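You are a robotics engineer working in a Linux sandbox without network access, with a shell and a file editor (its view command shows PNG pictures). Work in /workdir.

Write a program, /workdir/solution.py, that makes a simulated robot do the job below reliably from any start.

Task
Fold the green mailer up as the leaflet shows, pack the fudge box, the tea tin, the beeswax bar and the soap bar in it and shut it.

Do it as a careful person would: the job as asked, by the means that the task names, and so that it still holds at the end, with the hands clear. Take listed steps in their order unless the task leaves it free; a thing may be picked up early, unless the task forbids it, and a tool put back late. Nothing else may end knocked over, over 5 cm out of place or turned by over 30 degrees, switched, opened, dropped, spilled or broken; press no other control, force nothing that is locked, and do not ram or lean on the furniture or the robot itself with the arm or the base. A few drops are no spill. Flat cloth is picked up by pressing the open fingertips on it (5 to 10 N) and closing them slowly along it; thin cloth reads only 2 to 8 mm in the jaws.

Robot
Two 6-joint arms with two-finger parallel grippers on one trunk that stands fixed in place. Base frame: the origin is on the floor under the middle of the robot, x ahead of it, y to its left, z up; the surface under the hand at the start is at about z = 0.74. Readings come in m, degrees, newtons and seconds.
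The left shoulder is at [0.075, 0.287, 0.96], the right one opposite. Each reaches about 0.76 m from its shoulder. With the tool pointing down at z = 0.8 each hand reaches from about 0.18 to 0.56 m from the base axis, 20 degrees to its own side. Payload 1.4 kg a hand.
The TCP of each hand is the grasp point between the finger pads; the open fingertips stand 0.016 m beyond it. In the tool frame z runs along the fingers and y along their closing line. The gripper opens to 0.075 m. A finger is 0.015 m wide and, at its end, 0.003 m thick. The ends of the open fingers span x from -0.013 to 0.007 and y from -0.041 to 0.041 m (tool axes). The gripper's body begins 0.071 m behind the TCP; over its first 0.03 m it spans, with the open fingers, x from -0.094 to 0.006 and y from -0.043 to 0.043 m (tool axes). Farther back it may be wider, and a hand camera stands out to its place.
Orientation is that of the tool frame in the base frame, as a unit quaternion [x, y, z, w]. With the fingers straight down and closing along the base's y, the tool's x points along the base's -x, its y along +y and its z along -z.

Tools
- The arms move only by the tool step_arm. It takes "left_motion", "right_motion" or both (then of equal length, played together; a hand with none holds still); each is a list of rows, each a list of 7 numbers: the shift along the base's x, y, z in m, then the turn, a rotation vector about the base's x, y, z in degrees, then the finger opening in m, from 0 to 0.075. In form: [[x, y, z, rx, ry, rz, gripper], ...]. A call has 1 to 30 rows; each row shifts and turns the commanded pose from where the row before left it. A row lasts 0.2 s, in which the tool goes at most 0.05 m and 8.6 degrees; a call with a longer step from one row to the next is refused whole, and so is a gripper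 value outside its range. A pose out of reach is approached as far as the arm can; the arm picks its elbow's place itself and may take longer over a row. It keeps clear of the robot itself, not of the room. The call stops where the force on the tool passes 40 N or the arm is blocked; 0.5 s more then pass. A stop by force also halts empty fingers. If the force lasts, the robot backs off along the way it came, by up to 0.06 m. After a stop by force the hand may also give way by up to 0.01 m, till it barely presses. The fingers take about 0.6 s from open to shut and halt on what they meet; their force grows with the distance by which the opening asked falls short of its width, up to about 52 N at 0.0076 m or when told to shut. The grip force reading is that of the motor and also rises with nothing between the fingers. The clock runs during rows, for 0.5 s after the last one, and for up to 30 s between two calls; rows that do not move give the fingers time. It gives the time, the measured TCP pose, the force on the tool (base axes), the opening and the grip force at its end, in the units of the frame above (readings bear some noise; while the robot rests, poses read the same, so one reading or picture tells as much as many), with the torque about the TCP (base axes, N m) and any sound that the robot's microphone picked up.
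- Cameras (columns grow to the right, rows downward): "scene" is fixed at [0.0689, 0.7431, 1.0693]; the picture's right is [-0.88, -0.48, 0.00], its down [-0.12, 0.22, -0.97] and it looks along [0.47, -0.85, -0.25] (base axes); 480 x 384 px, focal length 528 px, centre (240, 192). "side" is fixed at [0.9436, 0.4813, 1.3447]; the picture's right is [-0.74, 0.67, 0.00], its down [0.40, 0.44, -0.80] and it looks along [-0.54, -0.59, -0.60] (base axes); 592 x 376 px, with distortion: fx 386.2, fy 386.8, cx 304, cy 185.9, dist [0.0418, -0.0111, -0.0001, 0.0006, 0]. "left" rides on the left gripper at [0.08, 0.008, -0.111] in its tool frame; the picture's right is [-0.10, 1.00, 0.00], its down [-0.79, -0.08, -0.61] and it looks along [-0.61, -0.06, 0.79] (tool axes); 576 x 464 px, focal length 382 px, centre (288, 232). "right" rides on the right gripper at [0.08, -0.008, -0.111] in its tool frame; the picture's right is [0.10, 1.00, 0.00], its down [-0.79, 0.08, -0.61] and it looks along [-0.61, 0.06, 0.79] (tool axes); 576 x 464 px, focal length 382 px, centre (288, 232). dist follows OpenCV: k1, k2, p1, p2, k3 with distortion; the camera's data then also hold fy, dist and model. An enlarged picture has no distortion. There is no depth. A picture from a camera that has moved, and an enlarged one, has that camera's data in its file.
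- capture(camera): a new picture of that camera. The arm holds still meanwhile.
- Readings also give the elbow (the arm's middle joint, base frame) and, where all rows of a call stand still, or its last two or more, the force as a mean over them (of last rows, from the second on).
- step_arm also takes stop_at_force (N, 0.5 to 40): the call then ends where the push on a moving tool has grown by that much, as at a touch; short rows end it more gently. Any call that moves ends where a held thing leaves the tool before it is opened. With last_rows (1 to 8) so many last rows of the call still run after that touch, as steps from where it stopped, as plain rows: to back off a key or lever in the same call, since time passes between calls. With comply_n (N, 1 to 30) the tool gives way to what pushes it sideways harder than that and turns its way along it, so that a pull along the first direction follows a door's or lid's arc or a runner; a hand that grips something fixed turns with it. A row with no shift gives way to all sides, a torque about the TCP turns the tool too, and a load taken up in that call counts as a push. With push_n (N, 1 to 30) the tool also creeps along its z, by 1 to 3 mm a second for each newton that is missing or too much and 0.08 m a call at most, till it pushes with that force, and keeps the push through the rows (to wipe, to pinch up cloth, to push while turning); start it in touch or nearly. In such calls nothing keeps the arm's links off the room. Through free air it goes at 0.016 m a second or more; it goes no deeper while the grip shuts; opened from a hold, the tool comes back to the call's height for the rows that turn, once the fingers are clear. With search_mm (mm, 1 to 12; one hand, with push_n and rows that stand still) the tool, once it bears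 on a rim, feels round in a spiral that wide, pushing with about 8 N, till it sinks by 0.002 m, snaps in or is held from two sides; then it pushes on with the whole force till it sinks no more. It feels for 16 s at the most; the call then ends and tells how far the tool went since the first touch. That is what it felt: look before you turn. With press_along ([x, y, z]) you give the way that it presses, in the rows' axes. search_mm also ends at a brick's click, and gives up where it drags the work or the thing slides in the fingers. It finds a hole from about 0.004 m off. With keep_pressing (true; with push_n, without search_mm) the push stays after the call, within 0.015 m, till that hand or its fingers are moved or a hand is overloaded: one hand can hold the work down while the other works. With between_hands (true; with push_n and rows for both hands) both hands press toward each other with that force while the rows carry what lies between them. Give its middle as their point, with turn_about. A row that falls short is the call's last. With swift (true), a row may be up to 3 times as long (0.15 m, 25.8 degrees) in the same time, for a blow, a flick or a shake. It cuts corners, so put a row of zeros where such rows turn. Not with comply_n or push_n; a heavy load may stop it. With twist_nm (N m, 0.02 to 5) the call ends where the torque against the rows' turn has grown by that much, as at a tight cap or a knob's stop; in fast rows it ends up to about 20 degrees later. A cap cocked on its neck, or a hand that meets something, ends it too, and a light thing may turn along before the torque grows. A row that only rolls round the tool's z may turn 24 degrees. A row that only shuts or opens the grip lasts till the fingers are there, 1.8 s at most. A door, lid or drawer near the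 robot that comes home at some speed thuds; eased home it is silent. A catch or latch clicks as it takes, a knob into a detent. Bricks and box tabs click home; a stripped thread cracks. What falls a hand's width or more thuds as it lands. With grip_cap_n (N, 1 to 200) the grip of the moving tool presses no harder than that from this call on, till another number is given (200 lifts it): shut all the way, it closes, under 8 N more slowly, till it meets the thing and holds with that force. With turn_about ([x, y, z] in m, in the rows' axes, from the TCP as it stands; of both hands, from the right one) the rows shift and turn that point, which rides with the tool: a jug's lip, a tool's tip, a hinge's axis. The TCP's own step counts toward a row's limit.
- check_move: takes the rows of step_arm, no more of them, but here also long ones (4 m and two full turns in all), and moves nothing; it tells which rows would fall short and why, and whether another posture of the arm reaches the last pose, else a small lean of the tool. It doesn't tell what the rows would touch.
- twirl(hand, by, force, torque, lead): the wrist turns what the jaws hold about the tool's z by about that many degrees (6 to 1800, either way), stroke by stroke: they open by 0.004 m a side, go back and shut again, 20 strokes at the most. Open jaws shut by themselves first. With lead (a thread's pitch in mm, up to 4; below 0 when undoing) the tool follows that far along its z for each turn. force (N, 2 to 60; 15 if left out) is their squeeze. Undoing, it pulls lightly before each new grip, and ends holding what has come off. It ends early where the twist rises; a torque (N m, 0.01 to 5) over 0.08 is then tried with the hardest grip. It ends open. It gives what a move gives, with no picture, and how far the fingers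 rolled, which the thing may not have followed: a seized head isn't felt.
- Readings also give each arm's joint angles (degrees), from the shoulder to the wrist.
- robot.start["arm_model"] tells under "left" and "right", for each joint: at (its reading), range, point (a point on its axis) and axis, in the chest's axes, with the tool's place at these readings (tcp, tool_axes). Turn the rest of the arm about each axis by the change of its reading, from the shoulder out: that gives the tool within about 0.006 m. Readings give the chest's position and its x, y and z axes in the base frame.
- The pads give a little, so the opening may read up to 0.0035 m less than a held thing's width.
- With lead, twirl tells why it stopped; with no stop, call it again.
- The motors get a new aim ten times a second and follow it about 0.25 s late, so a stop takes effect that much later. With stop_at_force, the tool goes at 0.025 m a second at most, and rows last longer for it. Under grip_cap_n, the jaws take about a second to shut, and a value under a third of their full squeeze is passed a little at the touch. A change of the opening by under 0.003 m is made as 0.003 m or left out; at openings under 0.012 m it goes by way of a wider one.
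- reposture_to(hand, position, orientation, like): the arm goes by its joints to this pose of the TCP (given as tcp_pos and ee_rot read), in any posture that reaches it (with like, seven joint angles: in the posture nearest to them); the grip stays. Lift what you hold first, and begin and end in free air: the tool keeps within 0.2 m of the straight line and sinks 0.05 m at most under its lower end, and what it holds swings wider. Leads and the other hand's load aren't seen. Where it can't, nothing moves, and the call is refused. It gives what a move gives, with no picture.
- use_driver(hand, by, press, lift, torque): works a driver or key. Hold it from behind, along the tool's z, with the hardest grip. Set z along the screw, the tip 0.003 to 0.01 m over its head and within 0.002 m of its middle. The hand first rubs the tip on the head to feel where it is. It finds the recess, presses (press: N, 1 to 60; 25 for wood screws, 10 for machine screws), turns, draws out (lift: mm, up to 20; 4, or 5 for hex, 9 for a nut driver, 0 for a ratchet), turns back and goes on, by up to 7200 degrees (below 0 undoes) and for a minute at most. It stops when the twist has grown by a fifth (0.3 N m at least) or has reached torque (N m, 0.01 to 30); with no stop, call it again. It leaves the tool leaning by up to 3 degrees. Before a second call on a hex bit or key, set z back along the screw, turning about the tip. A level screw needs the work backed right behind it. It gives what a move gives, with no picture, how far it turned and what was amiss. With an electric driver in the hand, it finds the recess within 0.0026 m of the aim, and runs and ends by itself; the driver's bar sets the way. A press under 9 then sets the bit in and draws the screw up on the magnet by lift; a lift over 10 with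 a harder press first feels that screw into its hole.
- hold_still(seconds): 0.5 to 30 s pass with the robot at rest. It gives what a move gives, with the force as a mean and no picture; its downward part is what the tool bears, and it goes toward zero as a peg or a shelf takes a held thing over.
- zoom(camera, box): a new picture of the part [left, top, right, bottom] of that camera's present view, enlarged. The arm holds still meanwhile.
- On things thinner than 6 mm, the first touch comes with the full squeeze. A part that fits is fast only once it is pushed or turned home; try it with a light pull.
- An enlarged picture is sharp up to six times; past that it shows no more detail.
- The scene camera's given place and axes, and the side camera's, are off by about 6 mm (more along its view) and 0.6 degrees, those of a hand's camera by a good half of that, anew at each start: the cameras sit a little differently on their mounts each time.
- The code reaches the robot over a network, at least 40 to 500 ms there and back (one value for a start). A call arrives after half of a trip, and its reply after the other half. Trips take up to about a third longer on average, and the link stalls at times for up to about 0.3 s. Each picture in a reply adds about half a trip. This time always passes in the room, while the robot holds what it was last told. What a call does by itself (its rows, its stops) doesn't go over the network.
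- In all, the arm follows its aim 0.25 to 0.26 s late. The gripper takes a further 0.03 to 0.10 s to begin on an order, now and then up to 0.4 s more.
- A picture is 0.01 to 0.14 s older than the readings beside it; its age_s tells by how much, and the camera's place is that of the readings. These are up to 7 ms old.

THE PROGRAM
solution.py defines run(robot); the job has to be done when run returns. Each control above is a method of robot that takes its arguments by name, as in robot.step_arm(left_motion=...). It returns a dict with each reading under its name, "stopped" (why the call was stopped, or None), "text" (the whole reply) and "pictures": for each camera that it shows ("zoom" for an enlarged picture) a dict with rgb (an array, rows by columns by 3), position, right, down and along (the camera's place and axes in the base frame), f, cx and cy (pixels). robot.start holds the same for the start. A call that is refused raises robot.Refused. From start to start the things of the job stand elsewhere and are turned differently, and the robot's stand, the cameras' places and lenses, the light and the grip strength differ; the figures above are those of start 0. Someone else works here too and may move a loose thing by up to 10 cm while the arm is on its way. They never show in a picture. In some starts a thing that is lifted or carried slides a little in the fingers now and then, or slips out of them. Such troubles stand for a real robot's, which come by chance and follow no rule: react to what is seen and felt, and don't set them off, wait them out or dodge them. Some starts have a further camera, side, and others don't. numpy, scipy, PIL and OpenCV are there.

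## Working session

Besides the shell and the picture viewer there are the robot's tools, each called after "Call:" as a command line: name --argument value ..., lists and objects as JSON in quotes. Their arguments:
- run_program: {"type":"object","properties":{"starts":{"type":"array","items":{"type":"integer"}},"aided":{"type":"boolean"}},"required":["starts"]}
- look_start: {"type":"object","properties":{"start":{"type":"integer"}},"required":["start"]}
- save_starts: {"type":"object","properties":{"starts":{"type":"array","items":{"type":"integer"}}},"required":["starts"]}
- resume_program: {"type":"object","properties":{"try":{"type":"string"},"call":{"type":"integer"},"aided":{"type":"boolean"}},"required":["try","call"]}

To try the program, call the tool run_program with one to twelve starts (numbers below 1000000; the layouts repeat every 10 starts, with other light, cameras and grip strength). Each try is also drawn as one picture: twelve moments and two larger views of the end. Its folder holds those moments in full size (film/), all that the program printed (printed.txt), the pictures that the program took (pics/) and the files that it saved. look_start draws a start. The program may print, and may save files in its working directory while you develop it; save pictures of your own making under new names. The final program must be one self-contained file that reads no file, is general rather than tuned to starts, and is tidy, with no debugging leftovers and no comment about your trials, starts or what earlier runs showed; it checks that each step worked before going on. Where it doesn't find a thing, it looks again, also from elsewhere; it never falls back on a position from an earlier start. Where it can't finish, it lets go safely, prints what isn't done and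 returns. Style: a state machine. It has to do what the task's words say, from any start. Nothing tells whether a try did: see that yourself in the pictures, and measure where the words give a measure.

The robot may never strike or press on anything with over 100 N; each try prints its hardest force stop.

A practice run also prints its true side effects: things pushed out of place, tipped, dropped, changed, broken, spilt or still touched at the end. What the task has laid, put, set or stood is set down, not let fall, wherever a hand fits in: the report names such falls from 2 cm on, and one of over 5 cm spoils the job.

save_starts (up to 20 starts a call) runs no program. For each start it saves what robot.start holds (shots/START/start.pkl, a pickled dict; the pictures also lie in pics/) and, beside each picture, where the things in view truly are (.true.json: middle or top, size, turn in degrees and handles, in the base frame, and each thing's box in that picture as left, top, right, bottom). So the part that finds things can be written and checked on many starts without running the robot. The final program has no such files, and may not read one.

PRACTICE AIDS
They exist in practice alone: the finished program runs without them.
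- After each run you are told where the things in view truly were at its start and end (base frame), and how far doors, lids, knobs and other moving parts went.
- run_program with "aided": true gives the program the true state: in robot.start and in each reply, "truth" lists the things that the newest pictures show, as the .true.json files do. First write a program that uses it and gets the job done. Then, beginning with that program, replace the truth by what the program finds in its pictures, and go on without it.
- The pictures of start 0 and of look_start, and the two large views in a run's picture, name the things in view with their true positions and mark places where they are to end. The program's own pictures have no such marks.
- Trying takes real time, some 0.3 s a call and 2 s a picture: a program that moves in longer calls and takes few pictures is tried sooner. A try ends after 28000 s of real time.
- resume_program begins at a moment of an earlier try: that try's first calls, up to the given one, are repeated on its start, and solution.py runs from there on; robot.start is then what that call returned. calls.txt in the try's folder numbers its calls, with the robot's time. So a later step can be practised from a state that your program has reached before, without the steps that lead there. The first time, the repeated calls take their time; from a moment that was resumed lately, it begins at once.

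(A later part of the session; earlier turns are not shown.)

```bash
cd /workdir; F='s/ (LbE|LfE|RbE|RfE|Rwing|Lwing)=[-0-9()]+//g'; ./lv 095_start46 280 299 220 | sed -E "$F" | cut -c1-165; echo; ./lv 095_start47 222 234 220 | sed -E "$F" | cut -c1-165; echo; ./lv 095_start49 284 300 220 | sed -E "$F" | cut -c1-165
```

```text
 [281] .lift_front r [60.9 -98.5 10. ] m[-1 1 8] r0 g74.7 F7 | 402 4 742 -87.0 
 [282] .lift_front r [61. -97.2 2.9] m[-1 1 1] r1 g74.7 P[0 0 -2] F5 | 402 4 742 -87.0 
 [283] .lift_front r [58.9 -92.2 3.4] m[-3 0 0] r1 g75.0 P[-2 8 -15] F18 | 402 5 742 -87.0 
 [284] .lift_front r [59.5 -49.5 116.7] m[-2 3 2] r1 g75.0 P[-2 7 -4] F15 | 416 5 781 -87.0 t36 back=36 front=6
 [285] .lift_front r [62.3 -90.4 67.9] m[0 2 2] r0 g74.7 F4 | 404 4 751 -87.0 t9 back=8
 [286] .start_front r [64.2 -101.2 88.2] m[-1 4 5] r1 g74.7 F3 | 404 4 751 -87.0 t9 back=8
 see 396 0 -87 t9 err [-8 -4] 0 sh 0.82 back=8
 [289] .fold_front r [65.5 -103.3 25.1] m[1 2 0] r1 g74.7 F3 | 404 4 751 -87.0 t9 back=8
 [292] .fold_front r [68.7 -97.4 17.5] m[4 -17 -10] r4 g25.5 F6 | 405 3 745 -86.0 t3 back=3 front=20
 [293] .fold_front r [65.4 -80.7 36.5] m[0 0 9] r2 g3.0 P[-7 9 -21] F26 | 405 3 741 -86.0 front=59
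 [294] .fold_front r [66. 29.4 162.2] m[1 3 3] r2 g2.7 P[-1 3 -2] F10 | 444 6 803 -86.0 t67 back=66 front=42 Louter=2
 [295] .fold_front r [66.3 -54.7 107.8] m[1 -1 -3] r1 g2.7 P[1 -1 0] F6 | 413 5 775 -86.0 t30 back=30 front=45 Louter=2
 [296] .let_go l [-43.6 111.2 79.1] m[1 0 2] r0 g0.0 F3 | 412 5 775 -87.0 t30 front=46 back=30
 [297] .fold_front l [-271.6 -52.6 240.7] m[1 -1 6] r1 g74.4 F3 | 412 4 775 -87.0 t30 front=46 back=30
 [298] stopped in row 6 (right hand): the force on the tool passed its limit at 40 N (reset) [0.1, -0.3, -0.6] [-0.7, 0.0, -0.1]
!! start front: the arm stopped short: stopped in row 6 (right hand): the
== start_front @298
 [299] .back_off r [68.7 -95.9 37.1] m[1 -1 -1] r0 g29.7 F2 | 404 2 746 -86.0 t4 front=30 back=24

 [222] .lift_front r [64.6 -101.1 10.6] m[3 -2 8] r1 g74.5 F10 | 381 -3 742 -92.0 
 [223] .lift_front r [64.3 -99. 3.6] m[2 -1 1] r0 g74.9 P[0 0 -3] F5 | 381 -3 742 -92.0 
 [224] .lift_front r [64. -95.9 3.8] m[2 -4 0] r2 g74.9 P[-2 9 -15] F17 | 381 -3 742 -92.0 
 [225] .lift_front r [64.9 -54. 115.4] m[3 -2 0] r1 g74.9 P[-3 8 -3] F11 | 395 -5 781 -91.0 t36 back=35 front=6
 [226] .lift_front r [59.9 -91.8 67.1] m[-2 1 1] r0 g74.9 F6 | 383 -4 752 -91.0 t9 back=9
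 [227] .start_front r [64.4 -103.6 86.8] m[-1 2 4] r1 g74.9 F4 | 383 -4 752 -91.0 t9 back=9
 see 388 0 -91 t9 err [5 4] -0 sh 0.86 back=9
 [230] .fold_front r [65.8 -106.3 24.3] m[1 -1 -1] r1 g74.9 F3 | 383 -4 752 -91.0 t9 back=9
 [231] stopped in row 5 (right hand): the held thing left the tool (reset) [3.8, -1.7, 0.7] [0.0, 0.2, 0.3]
 [232] .fold_front r [71.6 -99.2 15.8] m[7 -19 -12] r4 g24.6 F7 | 386 -7 743 -90.0 t2 back=2 front=23
 [233] stopped in row 2 (right hand): the force on the tool passed its limit at 40 N (reset) [6.4, -1.9, 0.8] [-4.4, -2.8, 9.0]
!! start front: the arm stopped short: stopped in row 2 (right hand): the
== start_front @233
 [234] .back_off l [-44.3 116.9 7.2] m[-2 3 0] r1 g30.0 F2 ; r [72.6 -96.7 14.9] m[11 -11 -18] r4 g30.0 F2 | 387 -1 745 -89.0 t3 back=3 front=23

 [284] .lift_front r [59.2 -91.4 2.6] m[-2 1 0] r1 g75.0 P[-2 8 -15] F17 | 396 -12 742 -91.0 
 [285] .lift_front r [60.3 -49.4 116. ] m[-2 3 2] r1 g75.0 P[-2 7 -3] F14 | 410 -13 781 -91.0 t36 back=36 front=6
 [286] .lift_front r [60. -93. 65.7] m[-2 -1 0] r0 g75.0 F3 | 398 -13 752 -91.0 t9 back=9
 [287] .start_front r [64.2 -105. 85.9] m[-1 1 3] r1 g75.0 F3 | 398 -13 752 -91.0 t9 back=9
 see 393 -10 -91 t9 err [-5 3] 0 sh 0.75 back=9
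 [290] .fold_front r [64.8 -105.7 24.2] m[0 0 -1] r0 g75.0 F1 | 398 -13 752 -91.0 t9 back=9
 [291] stopped in row 5 (right hand): the held thing left the tool (reset) [1.1, -1.2, 1.5] [-1.2, 0.5, 1.1]
 [292] .fold_front r [70.1 -95.1 16.5] m[5 -14 -11] r3 g24.5 F3 | 401 -13 745 -90.0 t3 back=3 front=21
 [293] .fold_front r [66.5 -83.5 32. ] m[1 -3 4] r1 g6.5 P[-6 6 -18] F19 | 401 -13 741 -90.0 front=51
 [294] .fold_front r [66. 26.4 159.7] m[1 0 3] r2 g2.7 P[-1 3 -2] F10 | 438 -13 801 -90.0 t64 back=63 front=45 Louter=2 Router=2
 [295] .fold_front r [67. -51.4 109. ] m[2 2 1] r1 g2.7 P[0 -1 -2] F7 | 410 -13 776 -90.0 t31 back=31 front=43 Router=2 Louter=2
 [296] .let_go l [-47.4 102.3 67.9] m[-3 -7 -8] r2 g0.0 F3 | 410 -14 776 -91.0 t30 front=45 back=30
 [297] .fold_front l [-288.3 -71.3 225.2] m[-10 -5 -10] r2 g74.7 F3 | 409 -15 776 -91.0 t30 front=45 back=30
 [298] .fold_front r [64.4 -81.4 37.4] m[-1 2 5] r1 g2.7 P[-3 4 -13] F15 | 399 -15 741 -92.0 front=61 back=23
 [299] .fold_front r [65. -36.3 33.6] m[0 8 5] r2 g2.7 P[0 -2 -18] F17 | 399 -15 741 -92.0 front=132 back=23
 [300] .fold_front r [65.4 -67.7 42.1] m[0 2 6] r1 g2.5 P[-2 1 -7] F4 | 398 -14 741 -92.0 front=84 back=23
```

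```bash
cd /workdir; F='s/ (LbE|LfE|RbE|RfE|[LR]inner|[LR]top|[LR]outer)=[-0-9()]+//g'; ./lv 095_start47 752 779 260 | sed -E "$F" | cut -c1-230; cat dev/j_lid.py
```

```text
 [753] .shut_lid travel r | 377 -6 741 -94.0 tuck=84 Rwing=92 Lwing=92 back=90
 [754] .shut_lid r [18.7 55. 207.1] m[-1 -1 5] r0 g37.8 F3 | 377 -6 741 -94.0 tuck=84 Rwing=92 Lwing=92 back=90
 [757] .shut_lid r [19.1 37.3 178.4] m[-1 0 3] r1 g31.2 P[0 0 -3] F5 | 377 -6 741 -94.0 tuck=120 lid=6 Rwing=92 Lwing=92 back=91
 [758] .shut_lid r [18.6 6.5 164.5] m[-1 9 10] r3 g31.2 P[-1 0 -5] F6 | 377 -6 741 -94.0 tuck=123 lid=22 Rwing=92 Lwing=92 back=91 front=90
 [759] .shut_lid r [18.7 -25.5 135.2] m[-1 4 10] r1 g31.6 P[-3 3 -8] F4 | 377 -6 741 -94.0 tuck=124 lid=44 Rwing=92 front=90 Lwing=92 back=91
 [760] .shut_lid r [19.2 -39.9 109.5] m[-1 -3 -2] r1 g31.6 P[1 0 -1] F5 | 377 -6 741 -94.0 tuck=121 lid=60 Rwing=92 front=90 Lwing=92
 [761] .shut_lid r [19.7 -45.7 93.8] m[0 -4 -5] r2 g31.2 P[3 -1 0] F4 | 377 -6 741 -94.0 tuck=119 lid=69 front=90 Rwing=92 Lwing=92
 [762] .shut_lid r [20. -48.7 81. ] m[0 -4 -6] r1 g31.6 P[3 -2 0] F5 | 377 -6 741 -94.0 tuck=118 lid=76 front=90 Rwing=92 back=91
 [763] .shut_lid r [28.4 -56.5 80.4] m[8 -8 -11] r3 g29.6 P[1 0 0] F5 | 377 -7 741 -93.0 tuck=94 lid=85 front=90 Rwing=92 back=91
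 [764] .shut_lid r [28.6 -53.3 70.1] m[9 -11 -13] r3 g13.7 P[1 1 -1] F4 | 376 -7 741 -94.0 front=89 tuck=89 lid=91 Rwing=92 back=91
 [765] .shut_lid r [28.2 -53. 69.9] m[8 -10 -4] r3 g13.7 P[-2 1 -8] F11 | 376 -7 741 -94.0 front=89 tuck=89 lid=91 Rwing=92 back=91
 [766] .shut_lid r [26.7 -52.9 70.1] m[7 -9 5] r3 g13.3 P[-6 2 -19] F23 | 376 -7 741 -94.0 front=89 tuck=89 lid=91 Rwing=92 back=91
 [767] .shut_lid r [27.4 -55.9 66.5] m[7 -12 1] r3 g13.3 P[-4 2 -25] F29 | 376 -7 741 -94.0 front=89 tuck=89 lid=91 Rwing=92 back=91
 [768] .shut_lid r [21.6 -46.8 72.9] m[2 -3 1] r1 g13.7 F2 | 377 -6 741 -94.0 lid=89 tuck=91 front=89 Rwing=92 back=91
 [769] .shut_lid r [19.6 -43.4 155.1] m[0 0 3] r1 g13.7 F2 | 377 -6 741 -94.0 lid=81 tuck=97 Rwing=92 front=89 back=91
 [770] .stand_back travel lr | 377 -6 741 -94.0 Rwing=92 Lwing=92
 see 382 -3 -94 t0 err [5 3] 0 sh 0.32 front=89 back=91 lid=82 tuck=90 Lwing=90 Rwing=92
 see 382 -3 -94 t0 err [5 3] 0 sh 0.32 front=89 back=91 lid=82 tuck=90 Lwing=90 Rwing=92
== shut_lid @775
 [776] .shut_lid travel r | 377 -6 741 -94.0 tuck=97 front=89 lid=81 Rwing=92 Lwing=92
 [777] right hand out of reach, approached as far as the arm can: row 2 (row 2: the arm would meet the robot's body; short by 0.016 m and 3.0 degrees)
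!! shut lid: the arm stopped short: out of reach
== shut_lid @777
 [778] right hand out of reach, approached as far as the arm can: row 1 (row 1: the arm would meet the robot's body; short by 0.005 m and 1.0 degrees)
!! shut lid: the arm stopped short: out of reach
STOPPED at shut_lid


# ---------------------------------------------------------------- the lid

class Closer(Folder):
    def tuck_pinch(self, arm, tuck, lid, grip, down=0.0, most=0):
        mailer = self.mailer.rocked(0).bent({"lid": lid, "tuck": tuck})
        flap, moment = mailer.flap("tuck"), resistance("tuck", tuck, most) / 2 * (down > 0)
        frame = flap @ Frame((-arm.side * 0.062, 0.036, 0), turn(X, -90) @ aim(90 - 90 * arm.side, 55))
        stop = loaded(frame, grip, mailer.frame.axes @ vec(0, max(moment - 0.1, 0) / 0.13, -down), [(flap, moment)])
        stop.mailer = mailer
        return stop

    def start_tuck(self):
        """Pinch the tuck flap and bend it forward, pressing down the lid so that the box stays put."""
        rig, arms, lid = self.rig, self.rig.arms.values(), self.mailer.angles["lid"]
        rig.pinch({arm: self.tuck_pinch(arm, 0, lid, 0.04) for arm in arms}, 0.02, 0.035, 0)
        for way in ([(8, 4), (20, 7)], [(35, 8), (50, 9)], [(70, 10)], [(85, 11)], [(98, 12)]):
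            rig.move({arm: [self.tuck_pinch(arm, tuck, -3, SHUT, down) for tuck, down in way] for arm in arms}, 0.08, rest=2)
        rig.move({arm: [self.tuck_pinch(arm, tuck, -1, SHUT, down, 98) for tuck, down in ((80, 8), (65, 4), (52, 0.1))] for arm in arms}, 0.08, rest=2)
        self.mailer = self.mailer.bent({"lid": 0, "tuck": 52})
        self.drop_ears()

    def straddling(self, name, angle, along, reach, bank, heading, lean, off=0.0, clear=0.0, force=0.0, down=0.0):
        """One fingertip on a lid flap's outer face, the other behind the lid."""
        mailer = self.mailer.rocked(0).bent({name: angle})
        flap, flush = mailer.flap(name), mailer.flap(name, 0)
        axes, push = flush.axes @ turn(X, -90 - bank), force * flap.axes[:, 2]
        tip = flap @ vec(along * MM, reach * MM, -CARD / 2 - off * MM)
        gap = max((flush.inverse() @ tip)[2] + CARD / 2 + clear * MM, 0) / np.cos(np.radians(bank))
        frame = Frame(tip - gap / 2 * (flush.axes @ turn(X, -bank))[:, 2], axes @ aim(heading, lean))
        stop = Stop(frame, gap, push - down * Z, np.cross(tip - frame.origin, push))
        stop.mailer = mailer
        return stop

    def wing_pinch(self, arm, angle, grip=SHUT, up=0.06):
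        mailer = self.mailer.rocked(0).bent({arm.name + " wing": angle})
        stop = Stop(mailer.flap(arm.name + " wing") @ Frame((up, 0.033, 0), turn(X, -90) @ aim(0, -22)), grip)
        stop.mailer = mailer
        return stop

    def finish_tuck(self, most):
        """Hold the lid up by a wing; push the tuck flap down and squeeze it nearly flat, so that it springs back to square."""
        rig, arm, other, now = self.rig, self.rig.right, self.rig.left, self.mailer.angles["tuck"]
        rig.pinch({other: self.wing_pinch(other, self.mailer.angles["left wing"], 0.04, 0.09)}, rise=0)
        self.mailer = self.mailer.bent({"lid": 0})
        backward = self.mailer.frame.axes[:, 1]

        def at(angle, reach, bank, off=0.0, clear=0.0, force=0.0, down=0.0):
            return self.straddling("tuck", angle, 20, reach, bank, 180, np.interp(angle, [92, 130], [52, 45]), off, clear, force, down)

        def prop(force):
            return Stop(self.wing_pinch(other, 0, SHUT, 0.09).frame, SHUT, force * backward - 2 * Z)

        rig.move({other: prop(0)}, 0.05)
        rig.travel({arm: raised(at(now, 40, 10, 15, 8), 0.02)})
        rig.move({arm: at(now, 42, 15, 12, 8)}, 0.1, rest=2)
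        rig.settle(arm, within=0.003)
        for way, force in ((at(now, 44, 15, 0, 8, 0, 1), 1), (at(max(now, 70), 44, 18, 0, 8, 0, 3), 1.5), (at(85, 44, 20, 0, 6, 0, 4.5), 2),
                           (at(100, 44, 20, 0, 3, 0, 5), 1), (at(115, 44, 20, 0, 1, 0, 5), 0), (at(130, 44, 18, 0, 0, 0, 4), 0),
                           (at(most, 45, 8, 0, 0, 0, 2), 0)):
            rig.move({arm: way, other: prop(force)}, 0.06, rest=2)
        rig.move({arm: [at(125, 44, 18, 0, 2), at(100, 42, 20, 0, 6), at(85, 42, 20, 8, 8)]}, 0.08)
        rig.move({arm: raised(at(85, 42, 12, 12, 8), 0.035)}, 0.12, rest=0)
        self.mailer = self.mailer.bent({"tuck": springback(most)})
        self.release(other)

    def start_wings(self, most=92):
        """Pinch both wings and turn them forward."""
        rig, arms, rest = self.rig, self.rig.arms.values(), springback(most)

        def turned(arm, angle, before=0):
            flap = self.mailer.rocked(0).flap(arm.name + " wing", angle)
            return loaded(self.wing_pinch(arm, angle).frame, SHUT, -1.5 * Z, [(flap, resistance("wing", angle, before))])

        rig.pinch({arm: self.wing_pinch(arm, self.mailer.angles[arm.name + " wing"], 0.04) for arm in arms}, rise=0)
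        for angles in ((10, 30), (45, 60), (76, most)):
            rig.move({arm: [turned(arm, angle) for angle in angles] for arm in arms}, 0.1, rest=2)
        rig.move({arm: [turned(arm, angle, most) for angle in (76, 60, rest)] for arm in arms}, 0.1, rest=2)
        self.mailer = self.mailer.bent({arm.name + " wing": rest for arm in arms})
        rig.move({arm: self.wing_pinch(arm, rest, 0.03) for arm in arms}, 0.05, rest=3)
        rig.move({arm: withdrawn(self.wing_pinch(arm, rest, 0.03), 0.07) for arm in arms}, 0.12, rest=0)

    def finish_wings(self, most=166):
        """Push both wings inward at once, and squeeze them toward the lid so that they spring back to square."""
        rig, arms = self.rig, self.rig.arms.values()

        def at(*poses):
            return {arm: [self.straddling(arm.name + " wing", angle, 72, reach, bank, 180, 35, *rest)
                          for angle, reach, bank, *rest in poses] for arm in arms}

        now = min(self.mailer.angles[arm.name + " wing"] for arm in arms)
        rig.travel({arm: way[0] for arm, way in at((now, 75, 8, 30, 8)).items()})
        rig.move(at((now, 40, 13, 10, 8)), 0.1, rest=2)
        rig.settle(*arms, within=0.003)
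        for poses in ([(now, 42, 15, 1, 8), (65, 42, 18, 2, 6, 1)], [(82, 42, 20, 2, 5, 2)], [(100, 42, 20, 2, 3, 3)],
                      [(120, 43, 18, 1, 0, 2)], [(140, 45, 12, 0, 0, 1)], [(most, 46, 3, 0, -1)]):
            rig.move(at(*poses), 0.06, rest=2)
        rig.move(at((140, 45, 12, 0, 2), (115, 43, 18, 2, 4), (90, 42, 18, 4, 6), (85, 42, 14, 14, 8)), 0.08)
        rig.move(at((85, 42, 8, 55, 8)), 0.12, rest=0)
        self.mailer = self.mailer.bent({arm.name + " wing": springback(most) for arm in arms})

    def shut_lid(self):
        """Hold the lid by its corner with the tuck flap squeezed in, swing it into the box and press it home."""
        rig, arm, start = self.rig, self.rig.right, self.mailer

        def corner(lid, tuck=113, bank=28, off=0.0, clear=0.0, down=2.5):
            self.mailer = start.bent({"lid": lid})
            return self.straddling("tuck", tuck, 20, 29, bank, 180, np.interp(lid, [5, 30], [52, 42]), off, clear, 0, down)

        def press(lid, bank, gap, down):
            mailer = start.rocked(0).bent({"lid": lid, "tuck": 95})
            flush = mailer.flap("tuck", 0)
            axes, tip = flush.axes @ turn(X, -90 - bank), flush @ vec(0.02, -0.027, -CARD / 2)
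            stop = Stop(Frame(tip + gap / 2 * (flush.axes @ turn(X, -bank))[:, 2], axes @ aim(180, 42)), gap, -down * Z)
            stop.mailer = mailer
            return stop

        lid, tuck = start.angles["lid"], start.angles["tuck"]
        rig.travel({arm: raised(corner(lid, tuck, 12, 12, 8, 0), 0.03)})
        rig.move({arm: corner(lid, tuck, 18, 10, 8, 0)}, 0.1, rest=2)
        rig.settle(arm, within=0.002)
        rig.move({arm: [corner(lid, tuck, 20, 0, 5, 0), corner(lid + 3, 106, 22, 0, 1, 2), corner(lid + 8, 113, 24)]}, 0.05, rest=2)
        for angles in ((20, 30), (40, 50), (58,), (65,), (71,)):
            if angles[0] > lid + 8:
                rig.move({arm: [corner(angle) for angle in angles]}, 0.06, rest=2)
        rig.move({arm: [press(73, 45, 0.04, 4), press(74, 65, 0.04, 4), press(75, 78, 0.03, 4)]}, 0.06, rest=2)
        for lid, gap, down in ((80, 0.014, 5), (85, 0.014, 7), (90, 0.014, 12), (90, 0.014, 20)):
            rig.move({arm: press(lid, lid + 6, gap, down)}, 0.05, rest=2)
        rig.move({arm: [press(90, 96, 0.014, 0), press(86, 92, 0.014, 0)]}, 0.05, rest=2)
        rig.move({arm: raised(press(86, 92, 0.014, 0), 0.08)}, 0.1, rest=0)
        self.mailer = start.bent({"lid": 90, "tuck": 90})
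```

```bash
cd /workdir; for f in $(grep -l "shut_lid r" runs/*/log.txt); do echo $f; grep "shut_lid [rl]" $f | tail -4 | sed -E 's/ (LbE|LfE|RbE|RfE|[LR]inner|[LR]top|[LR]outer)=[-0-9()]+//g; s/  */ /g' | cut -c1-170; grep -E "^END" $f | cut -c1-330; done; ls runs | tail -40 | tr '\n' ' '; ls runs/095_start47 | grep -v -E "^(c|v|g|o)_" 
```

```text
runs/092_start4/log.txt
 [627] .shut_lid r [ 12.3 -21.9 113.9] m[-8 27 22] r7 g30.1 P[ -3 -2 -10] F12 | 410 1 741 -86.0 tuck=98 lid=65 Rwing=90 front=89 Lwing=91 back=90
 [628] .shut_lid r [ 7.3 -20.4 117.1] m[-13 22 34] r7 g14.5 P[ -5 0 -16] F19 | 411 3 741 -86.0 tuck=89 lid=70 front=87 Rwing=90 Lwing=91 back=86
 [629] .shut_lid r [ 6.7 -18.9 114.4] m[-13 25 40] r8 g14.9 P[ -7 1 -21] F25 | 411 3 741 -86.0 tuck=83 lid=73 front=84 Rwing=90 Lwing=91 back=84
 [630] .shut_lid r [ 6.7 -20.3 110.1] m[-13 24 45] r8 g14.9 P[ -9 2 -29] F32 | 411 3 741 -86.0 tuck=82 lid=74 front=84 Rwing=90 Lwing=91 back=84
runs/093_start31/log.txt
 [630] .shut_lid r [ 24.7 -49.5 78. ] m[ 4 -6 12] r2 g13.4 P[ -7 2 -21] F24 | 383 -4 741 -90.0 tuck=93 lid=87 front=89 Rwing=89 back=91
 [631] .shut_lid r [ 25.5 -51.6 73. ] m[ 5 -7 7] r3 g13.4 P[ -5 2 -27] F29 | 383 -4 741 -90.0 tuck=92 lid=88 front=89 Rwing=89 back=91
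 [632] .shut_lid r [ 20.3 -42.5 78.9] m[0 1 6] r1 g14.0 F1 | 386 -2 741 -90.0 lid=86 tuck=94 front=89 Rwing=89 back=91
 [633] .shut_lid r [ 20.7 -41.6 154.4] m[1 2 1] r1 g14.0 F2 | 386 -2 741 -90.0 lid=86 tuck=94 front=89 Rwing=89 back=91
END fudg [-55  -4  11] t0; tea  [ 0 -9 11] t0; bees [62 40 10] t0; soap [ 56 -19  11] t0; leaf [-184  503  132] t0; {'RfE': 90, 'front': 89, 'LfE': 90, 'Louter': 90, 'Ltop': 80, 'Linner': 99, 'Router': 90, 'Rtop': 79, 'LbE': 90, 'Rinner': 100, 'back': 91, 'Lwing': 89, 'lid': 86, 'RbE': 90, 'Rwing': 89, 'tuck': 94}
runs/095_start47/log.txt
 [766] .shut_lid r [ 26.7 -52.9 70.1] m[ 7 -9 5] r3 g13.3 P[ -6 2 -19] F23 | 376 -7 741 -94.0 front=89 tuck=89 lid=91 Rwing=92 back=91
 [767] .shut_lid r [ 27.4 -55.9 66.5] m[ 7 -12 1] r3 g13.3 P[ -4 2 -25] F29 | 376 -7 741 -94.0 front=89 tuck=89 lid=91 Rwing=92 back=91
 [768] .shut_lid r [ 21.6 -46.8 72.9] m[ 2 -3 1] r1 g13.7 F2 | 377 -6 741 -94.0 lid=89 tuck=91 front=89 Rwing=92 back=91
 [769] .shut_lid r [ 19.6 -43.4 155.1] m[0 0 3] r1 g13.7 F2 | 377 -6 741 -94.0 lid=81 tuck=97 Rwing=92 front=89 back=91
073_start0 074_start0 075_start0 076_start0 077_start0 078_start0 079_start0 080_start0 081_start11 081_start12 081_start13 081_start14 081_start15 081_start16 081_start17 081_start18 081_start19 081_start20 082_start13 084_start4 085_start4 086_start4 087_start4 088_start4 089_start4 090_start4 091_start4 092_start4 093_start30 093_start31 093_start32 093_start33 094_start40 094_start42 094_start43 094_start45 095_start46 095_start47 095_start48 095_start49 calls.txt
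film
film.png
log.txt
pics
printed.txt
scan_57.pkl
solution.py
```

View /workdir/runs/095_start47/film.png

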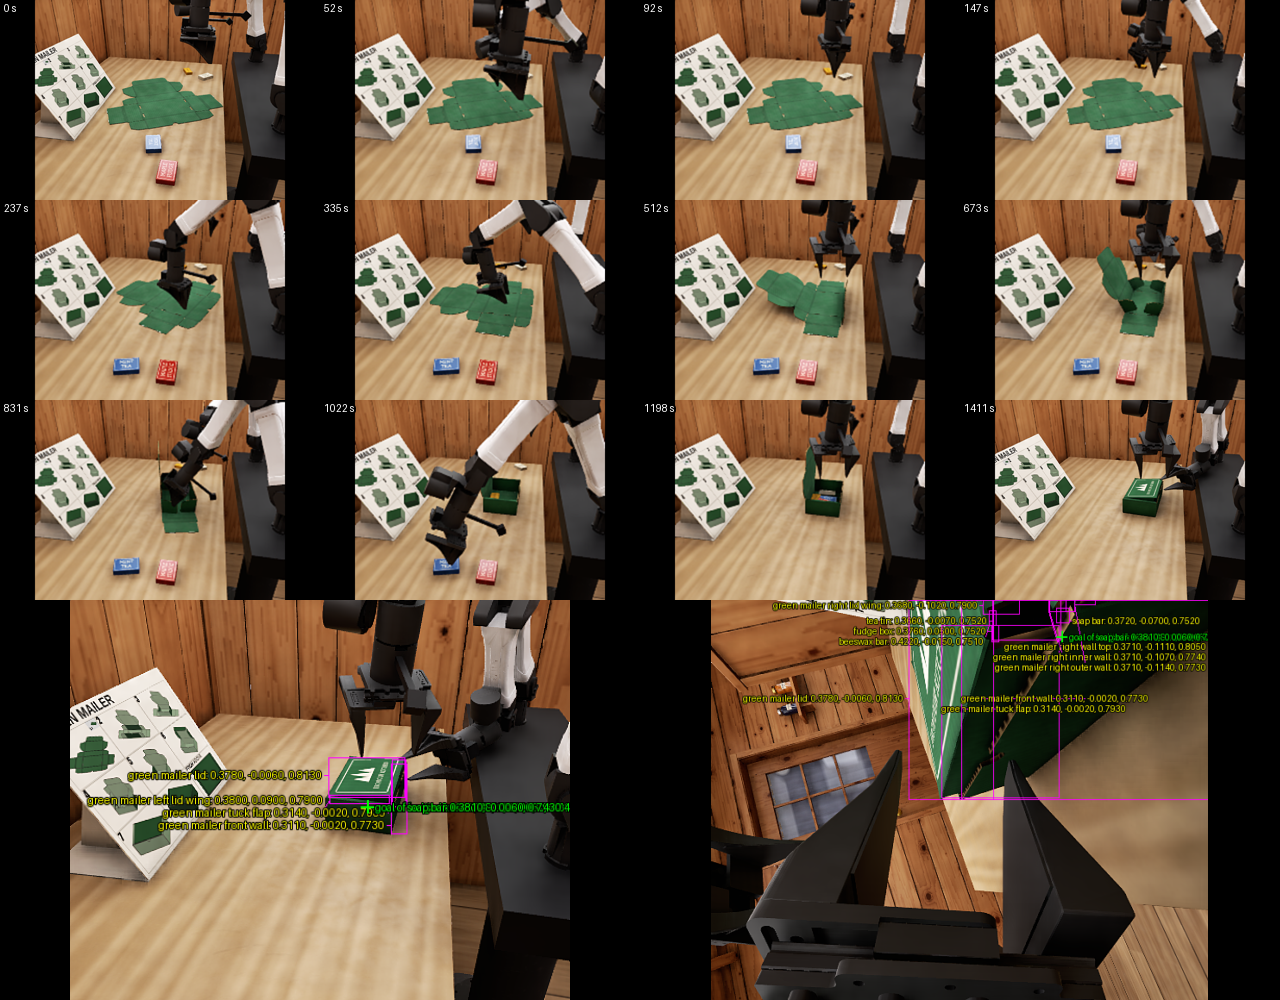

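```bash
cd /workdir; for r in runs/07[2-9]_* runs/080_*; do echo "# $r $(ls $r | tr '\n' ' ' | cut -c1-80)"; cat $r/log.txt $r/printed.txt 2>/dev/null | grep -E "lid=" | tail -7 | sed -E 's/ (LbE|LfE|RbE|RfE|[LR]inner|[LR]top|[LR]outer)=[-0-9()]+//g; s/  */ /g' | cut -c1-170; done
```

```text
# runs/072_start0 calls.txt film film.png log.txt o_275_0.png o_275_1.png o_303_0.png o_303_1.png 
# runs/073_start0 calls.txt film film.png log.txt o_284_0.png o_284_1.png o_309_0.png o_309_1.png 
# runs/074_start0 calls.txt film film.png log.txt pics printed.txt solution.py 
# runs/075_start0 calls.txt film film.png log.txt p_bee.png p_tea.png pics printed.txt solution.py
# runs/076_start0 calls.txt film film.png log.txt o_328_0.png o_328_1.png o_346_0.png o_346_1.png 
# runs/077_start0 calls.txt film film.png log.txt o_416_0.png o_416_1.png pics printed.txt solutio
[408] l at [-63.6 87.7 215.2] miss [-1.6 3.5 5.8] r1 g2.1 P [ 0.6 -0. -10.4] ; r at [ 61.2 84.2 219. ] miss [-0.8 -0.1 9.5] r2 g2.1 P [ -2.9 3.1 -12.5] [398, -11, 753] -9
[409] l at [-63.7 90.2 206.2] miss [-1.7 6.2 5.2] r2 g2.1 P [ -2.4 -2.9 -10.2] ; r at [ 61.4 86.8 209.6] miss [-0.6 2.7 8.5] r2 g2.1 P [ 0.1 -0.1 -12. ] [397, -11, 748] -
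[410] l at [-64.1 88.6 192.8] miss [-2.1 5.5 0.9] r1 g2.1 P [ -2.9 -3.5 -11.3] ; r at [ 62.7 86.5 195.1] miss [0.7 3.3 3.1] r1 g2.1 P [ 1.7 -1.8 -11.9] [396, -11, 741] -9
[411] l at [-66.5 61.7 217.9] miss [-4.5 1.1 -1. ] r1 g2.1 P [ 1.5 0.3 -0.5] ; r at [ 62.3 60.5 220.7] miss [ 0.3 -0.1 1.8] r1 g2.1 P [-1.5 1.1 -1.3] [396, -9, 742] -91.0
[412] l at [-64.2 59.4 220.8] miss [-2.2 -1.2 1.9] r0 g30.0 ; r at [ 60.9 62.9 225. ] miss [-1.1 2.3 6.1] r1 g30.0 [396, -10, 741] -91.0 tuck=55 lid=-12 Lback ear=90 Rbac
[413] l at [-101.6 40.3 284. ] miss [ 1.4 -0.4 4.5] r1 g30.0 ; r at [101.6 40.9 286.5] miss [-1.3 0.2 7. ] r1 g30.0 [396, -10, 741] -91.0 tuck=55 lid=-12 Lback ear=90
see [398.6 -3.8 741.2] -90.5 tilt 0.2 sh 0.45 front=86 back=90 lid=-9 Lfront ear=87(90) Lback ear=84 Rfront ear=90 Rback ear=89(90) 0.9s
# runs/078_start0 calls.txt film film.png log.txt o_442_0.png o_442_1.png o_443_0.png pics printed
[434] l at [-68.8 52.2 139.3] miss [2.5 1.9 2.3] r1 g41.6 P [ 0.4 0.7 -0.1] ; r at [ 69. 54. 139.6] miss [-2.4 3.7 2.7] r2 g42.0 P [-0.8 0.4 -0.4] [363, -5, 741] -92.0 li
[435] l at [-60. 56.9 137.9] miss [0.3 2.3 1. ] r1 g32.1 P [0.1 0.5 0.1] ; r at [ 58.6 56.8 137.6] miss [-1.7 2.2 0.8] r1 g31.9 P [ 0. -0.1 0.2] [363, -5, 741] -92.0 lid=
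[436] l at [-53.4 63.6 137.4] miss [-0.8 0.8 0.7] r0 g12.6 ; r at [ 50.6 62.8 137.8] miss [-1.9 -0. 1.1] r1 g12.8 [363, -5, 741] -92.0 lid=3 tuck=98 back=91 Rback ear=90 
[437] l at [-108.8 55. 139.1] miss [0.1 0.9 2.2] r0 g52.5 ; r at [107.8 54.7 139.3] miss [-1.1 0.7 2.4] r1 g52.5 [361, -4, 741] -91.0 lid=3 Rback ear=90 Lback ear=90 tuck
[438] l at [-138.5 82.4 150.6] miss [1.5 0.5 1.9] r1 g52.5 ; r at [138.6 67.9 160.7] miss [-1.1 2.2 1.1] r1 g52.5 [361, -4, 741] -91.0 lid=3 Lback ear=90 Rback ear=90 tuc
see [362.1 1.2 741. ] -91.3 tilt 0.1 sh 0.44 front=88 back=83 lid=15 tuck=96(98) Lfront ear=87(90) Lback ear=86 Lwing=80(1) Rfront ear=90 Rback ear=90 Rwing=90(1) 0.2s
see [361.8 5. 741.2] -91.0 tilt 0.3 sh 0.54 front=88 back=88 lid=9 tuck=99(98) Lfront ear=87(90) Lback ear=87 Lwing=81(1) Rfront ear=91 Rback ear=90 Rwing=90(1) 0.1s
# runs/079_start0 calls.txt film film.png log.txt o_429_0.png o_429_1.png o_457_0.png o_457_1.png 
see [399.2 -0.4 740.7] -91.9 tilt 0.2 sh 0.44 front=87 back=89 lid=3 tuck=99 Lfront ear=87(90) Lback ear=85 Rfront ear=90 Rback ear=89(90) 0.2s
[446] l at [-112.7 52.5 136.4] miss [-1.8 0.9 0.2] r1 g46.4 P [ 1.2 -0. -0.4] ; r at [110.1 55.4 139.1] miss [-0.9 3.7 2.9] r1 g46.6 P [-0.7 -0.2 -0.6] [404, -7, 741] -91
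[447] l at [-99.7 48.5 137.1] miss [-1.9 -0.4 0.9] r0 g50.8 P [ 2.2 -0.2 -0.2] ; r at [ 97.4 51.1 138.2] miss [-0.4 2.1 2.1] r1 g50.8 P [-1.4 -0.7 -0.2] [404, -7, 741] -9
[449] l at [-76.4 51.8 137. ] miss [-5.1 4. 0.8] r1 g42.2 P [ 3.3 0.2 -0.1] ; r at [ 74.1 51.7 136.2] miss [2.7 4. 0.1] r1 g42.2 P [-2.7 0.3 -0.3] [404, -7, 741] -91.0 Rw
[452] l at [-110.7 51.7 134.4] miss [-0.7 1. -1.8] r0 g52.3 ; r at [109. 50.3 134.5] miss [-1. -0.4 -1.8] r0 g51.9 [403, -9, 741] -91.0 Rwing=89 Lwing=88 Rback ear=90 Lba
see [405.6 -5.3 740.2] -91.1 tilt 0.1 sh 0.67 front=88 back=90 lid=3 tuck=98(98) Lfront ear=87 Lback ear=83 Lwing=90(88) Rfront ear=90 Rback ear=89(90) Rwing=88(89) 0.1s
# runs/080_start0 calls.txt film film.png log.txt o_460_0.png o_460_1.png o_479_0.png o_479_1.png 
[472] r at [ 22.7 -52. 70.5] miss [ 2.7 -8.2 -3.3] r3 g13.7 P [-1.2 1.5 -7.1] [403, -9, 741] -91.0 tuck=97 front=89 lid=91 Rwing=89 Rback ear=90 back=91 Lwing=89
[473] r at [ 21.3 -50.9 70.4] miss [ 1.3 -6.8 5.6] r2 g13.4 P [ -3.4 1.4 -16.2] [403, -9, 741] -91.0 tuck=97 front=89 lid=91 Rwing=89 Rback ear=90 back=91 Lwing=89
[474] r at [ 21.9 -54.3 66. ] miss [ 1.7 -10.1 1.2] r3 g13.4 P [ -2. 1.6 -22.3] [403, -9, 741] -91.0 tuck=97 front=89 lid=91 Rwing=89 Rback ear=90 back=91 Lwing=89
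[475] r at [ 16.3 -43.5 77.7] miss [-3.7 0.5 5.7] r1 g13.9 [403, -9, 741] -91.0 lid=90 tuck=97 front=89 Rwing=89 back=91 Rback ear=90 Lwing=89
[476] r at [ 15.9 -43.5 159. ] miss [-4.1 0.5 7. ] r1 g13.9 [403, -9, 741] -91.0 lid=90 tuck=97 front=89 Rwing=89 back=91 Rback ear=90
see [404.6 -4.1 740.2] -91.6 tilt 0.2 sh 0.29 front=94(89) back=91 lid=91(90) tuck=88(97) Lfront ear=87 Lback ear=84 Lwing=87(89) Rfront ear=90 Rback ear=89(90) Rwing=89(
see [405.4 -9.8 740. ] -91.5 tilt 0.1 sh 0.43 front=88(89) back=90(91) lid=92(90) tuck=88(97) Lfront ear=87 Lback ear=84 Lwing=87(89) Rfront ear=90 Rback ear=89 Rwing=90(
```

```bash
cd /workdir; grep -E "lid=" runs/080_start0/log.txt | sed -E 's/ ([LR](back|front) ear|[LR]inner|[LR]top|[LR]outer)=[-0-9()]+//g; s/  */ /g' | cut -c1-170 | tail -24; F='s/ (LbE|LfE|RbE|RfE|[LR]inner|[LR]top|[LR]outer)=[-0-9()]+//g'; ./lv 093_start31 615 634 260 | sed -E "$F" | cut -c1-170; ./lv 092_start4 618 640 260 | sed -E "$F" | cut -c1-170;  grep -n "heard" runs/080_start0/log.txt runs/095_start47/log.txt | tail -5; tail -5 runs/080_start0/calls.txt | cut -c1-200
```

```text
[461] travel r [403, -9, 741] -91.0 tuck=98 lid=2 Rwing=89 Lwing=88 back=90
[462] r at [ 21.7 52. 191.1] miss [ 1.7 0.2 -2.8] r0 g42.8 [403, -9, 741] -91.0 tuck=98 lid=2 Rwing=89 Lwing=88 back=90
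[464] r at [ 20. 34.2 174.5] miss [-0. 3.1 1.2] r1 g31.1 P [ 0.3 -0.9 -3.2] [403, -9, 741] -91.0 tuck=127 lid=9 Rwing=89 Lwing=88 back=91
[465] r at [ 20.5 6.7 161.2] miss [ 0.5 10.1 7.2] r3 g31.3 P [-1. -1. -4.7] [403, -9, 741] -91.0 tuck=129 lid=24 Rwing=89 Lwing=88 back=91 front=90
[466] r at [ 20.5 -26.6 130.8] miss [0.5 3.1 5.7] r1 g31.5 P [-2.5 1.4 -6.2] [403, -9, 741] -91.0 tuck=127 lid=48 Rwing=89 front=90 Lwing=88 back=91
[467] r at [ 20.2 -40.3 108.6] miss [ 0.2 -3. -2.7] r1 g31.3 P [-0.7 0.6 -3. ] [403, -9, 741] -91.0 tuck=123 lid=63 Rwing=89 front=90 back=91 Lwing=88
[468] r at [ 20.3 -46.8 89.9] miss [ 0.3 -4.7 -8.4] r2 g31.3 P [ 3.9 -4. 2.5] [403, -9, 741] -91.0 tuck=121 lid=74 front=90 Rwing=89 back=91 Lwing=89
[469] r at [ 20.5 -48.7 78.7] miss [ 0.5 -3.3 -6.3] r1 g30.9 P [ 1.9 -2.8 0.2] [403, -9, 741] -91.0 tuck=120 front=90 lid=80 Rwing=89 back=91 Lwing=89
[470] r at [ 23.5 -52.8 82.5] miss [ 3.5 -4. -8.8] r3 g29.8 P [ 0.1 -0. -0.4] [403, -9, 741] -91.0 tuck=98 lid=85 front=89 Rwing=89 back=91 Lwing=89
[471] r at [ 23.2 -50.9 72.1] miss [ 3.2 -8.2 -10.7] r3 g13.9 P [ 0.6 0.9 -1. ] [403, -9, 741] -91.0 tuck=97 front=89 lid=91 Rwing=89 back=91 Lwing=89
[472] r at [ 22.7 -52. 70.5] miss [ 2.7 -8.2 -3.3] r3 g13.7 P [-1.2 1.5 -7.1] [403, -9, 741] -91.0 tuck=97 front=89 lid=91 Rwing=89 back=91 Lwing=89
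[473] r at [ 21.3 -50.9 70.4] miss [ 1.3 -6.8 5.6] r2 g13.4 P [ -3.4 1.4 -16.2] [403, -9, 741] -91.0 tuck=97 front=89 lid=91 Rwing=89 back=91 Lwing=89
[474] r at [ 21.9 -54.3 66. ] miss [ 1.7 -10.1 1.2] r3 g13.4 P [ -2. 1.6 -22.3] [403, -9, 741] -91.0 tuck=97 front=89 lid=91 Rwing=89 back=91 Lwing=89
[475] r at [ 16.3 -43.5 77.7] miss [-3.7 0.5 5.7] r1 g13.9 [403, -9, 741] -91.0 lid=90 tuck=97 front=89 Rwing=89 back=91 Lwing=89
[476] r at [ 15.9 -43.5 159. ] miss [-4.1 0.5 7. ] r1 g13.9 [403, -9, 741] -91.0 lid=90 tuck=97 front=89 Rwing=89 back=91
see [404.6 -4.1 740.2] -91.6 tilt 0.2 sh 0.29 front=94(89) back=91 lid=91(90) tuck=88(97) Lwing=87(89) Rwing=89(89) 0.2s
see [405.4 -9.8 740. ] -91.5 tilt 0.1 sh 0.43 front=88(89) back=90(91) lid=92(90) tuck=88(97) Lwing=87(89) Rwing=90(89) 0.1s
 [615] .shut_lid travel r | 382 -4 741 -90.0 tuck=84 Rwing=88 Lwing=89 back=90
 [616] .shut_lid r [16.5 59.6 204.9] m[-4 0 2] r1 g37.8 F6 | 382 -4 741 -90.0 tuck=84 Rwing=88 Lwing=89 back=90
 [621] .shut_lid r [19.7 40.1 179. ] m[0 0 3] r1 g31.2 P[0 0 -3] F2 | 382 -5 741 -90.0 tuck=122 lid=6 Rwing=88 Lwing=89 back=91
 [622] .shut_lid r [18.9 8.6 164.1] m[-1 10 9] r2 g31.4 P[-1 0 -5] F6 | 382 -5 741 -90.0 tuck=125 lid=22 Rwing=88 Lwing=89 back=91 front=90
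 [623] .shut_lid r [19.1 -23.1 133.1] m[-1 5 7] r1 g31.6 P[-2 1 -5] F5 | 382 -5 741 -90.0 tuck=126 lid=45 Rwing=88 front=90 Lwing=89 back=91
 [624] .shut_lid r [18.9 -32.7 117. ] m[-1 3 5] r1 g31.6 P[-1 1 -4] F5 | 382 -5 741 -90.0 tuck=126 lid=55 Rwing=88 front=90 Lwing=89 back=91
 [625] .shut_lid r [19.4 -41.5 96.6] m[-1 0 -3] r1 g31.6 P[3 -2 1] F5 | 382 -5 741 -90.0 tuck=123 lid=67 front=90 Rwing=88 back=91
 [626] .shut_lid r [19.3 -45.2 83.2] m[-1 -1 -5] r1 g31.6 P[4 -4 3] F4 | 382 -5 741 -90.0 tuck=122 lid=74 front=90 Rwing=89 back=91
 [627] .shut_lid r [25.2 -51.9 83.5] m[5 -4 -9] r2 g29.6 P[0 0 -1] F4 | 382 -5 741 -90.0 tuck=96 lid=84 front=90 Rwing=89 back=91
 [628] .shut_lid r [25.3 -50.8 80.1] m[5 -9 -4] r3 g13.8 P[-2 1 -6] F7 | 383 -5 741 -90.0 tuck=94 lid=86 front=89 Rwing=89 back=91
 [629] .shut_lid r [25.7 -50.2 78.6] m[6 -7 4] r2 g13.6 P[-4 2 -12] F13 | 383 -4 741 -90.0 tuck=93 lid=86 front=89 Rwing=89 back=91
 [630] .shut_lid r [24.7 -49.5 78. ] m[4 -6 12] r2 g13.4 P[-7 2 -21] F24 | 383 -4 741 -90.0 tuck=93 lid=87 front=89 Rwing=89 back=91
 [631] .shut_lid r [25.5 -51.6 73. ] m[5 -7 7] r3 g13.4 P[-5 2 -27] F29 | 383 -4 741 -90.0 tuck=92 lid=88 front=89 Rwing=89 back=91
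 [632] .shut_lid r [20.3 -42.5 78.9] m[0 1 6] r1 g14.0 F1 | 386 -2 741 -90.0 lid=86 tuck=94 front=89 Rwing=89 back=91
 [633] .shut_lid r [20.7 -41.6 154.4] m[1 2 1] r1 g14.0 F2 | 386 -2 741 -90.0 lid=86 tuck=94 front=89 Rwing=89 back=91
 [634] .stand_back travel lr | 386 -2 741 -90.0 Rwing=89 Lwing=89
 see 391 0 -90 t0 err [5 2] -0 sh 0.26 front=88 back=92 lid=113 tuck=90 Lwing=87 Rwing=87
 see 391 0 -90 t0 err [5 2] -0 sh 0.26 front=88 back=93 lid=112 tuck=90 Lwing=87 Rwing=87
== shut_lid @639
END fudg [-55 -4 11] t0; tea [0 -9 11] t0; bees [62 40 10] t0; soap [56 -19 11] t0; leaf [-184 503 132] t0; {'RfE': 90, 'front': 89, 'LfE': 90, 'Louter': 90, 'Ltop': 80, 
 [621] .shut_lid r [25.1 20.8 159.2] m[5 -11 -14] r4 g32.5 P[0 1 0] F7 | 409 -4 741 -86.0 tuck=108 lid=36 Rwing=90 Lwing=91 back=90 front=89
 [622] .shut_lid r [29.1 -7.5 140. ] m[9 -5 -14] r3 g32.4 P[0 0 0] F3 | 409 -4 741 -86.0 tuck=99 lid=50 Rwing=90 front=89 Lwing=91 back=90
 [623] .shut_lid r [29.7 -32.6 114.6] m[10 -3 -11] r3 g32.4 P[-1 -1 -2] F6 | 409 -4 741 -86.0 tuck=99 lid=64 Rwing=90 front=89 Lwing=91 back=90
 [624] .shut_lid r [27. -30.8 111.5] m[7 6 0] r2 g32.5 P[-1 -1 -4] F4 | 408 -4 741 -86.0 tuck=99 lid=64 front=89 Rwing=90 Lwing=91 back=90
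 [625] .shut_lid r [24.5 -29. 107.9] m[4 13 9] r3 g32.9 P[-2 -1 -5] F8 | 408 -4 741 -86.0 tuck=99 lid=64 front=90 Rwing=90 Lwing=91 back=90
 [626] .shut_lid r [17.9 -29.5 107. ] m[-2 16 22] r5 g33.1 P[-2 0 -7] F12 | 410 1 741 -86.0 tuck=102 lid=64 front=91 Rwing=90 Lwing=91 back=91
 [627] .shut_lid r [12.3 -21.9 113.9] m[-8 27 22] r7 g30.1 P[-3 -2 -10] F12 | 410 1 741 -86.0 tuck=98 lid=65 Rwing=90 front=89 Lwing=91 back=90
 [628] .shut_lid r [7.3 -20.4 117.1] m[-13 22 34] r7 g14.5 P[-5 0 -16] F19 | 411 3 741 -86.0 tuck=89 lid=70 front=87 Rwing=90 Lwing=91 back=86
 [629] .shut_lid r [6.7 -18.9 114.4] m[-13 25 40] r8 g14.9 P[-7 1 -21] F25 | 411 3 741 -86.0 tuck=83 lid=73 front=84 Rwing=90 Lwing=91 back=84
 [630] .shut_lid r [6.7 -20.3 110.1] m[-13 24 45] r8 g14.9 P[-9 2 -29] F32 | 411 3 741 -86.0 tuck=82 lid=74 front=84 Rwing=90 Lwing=91 back=84
 [631] stopped in row 4 (right hand): the force on the tool passed its limit at 40 N (reset) [0.2, -0.2, 0.5] [-2.0, -1.4, -2.1]
!! shut lid: the arm stopped short: stopped in row 4 (right hand): the fo
STOPPED at shut_lid
runs/095_start47/log.txt:388:   [487] heard: click, click
runs/095_start47/log.txt:415:   [513] heard: click, click
476 969.8 s step_arm
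477 972.4 s step_arm
478 972.8 s capture
479 973.3 s capture
480 974.2 s zoom
```

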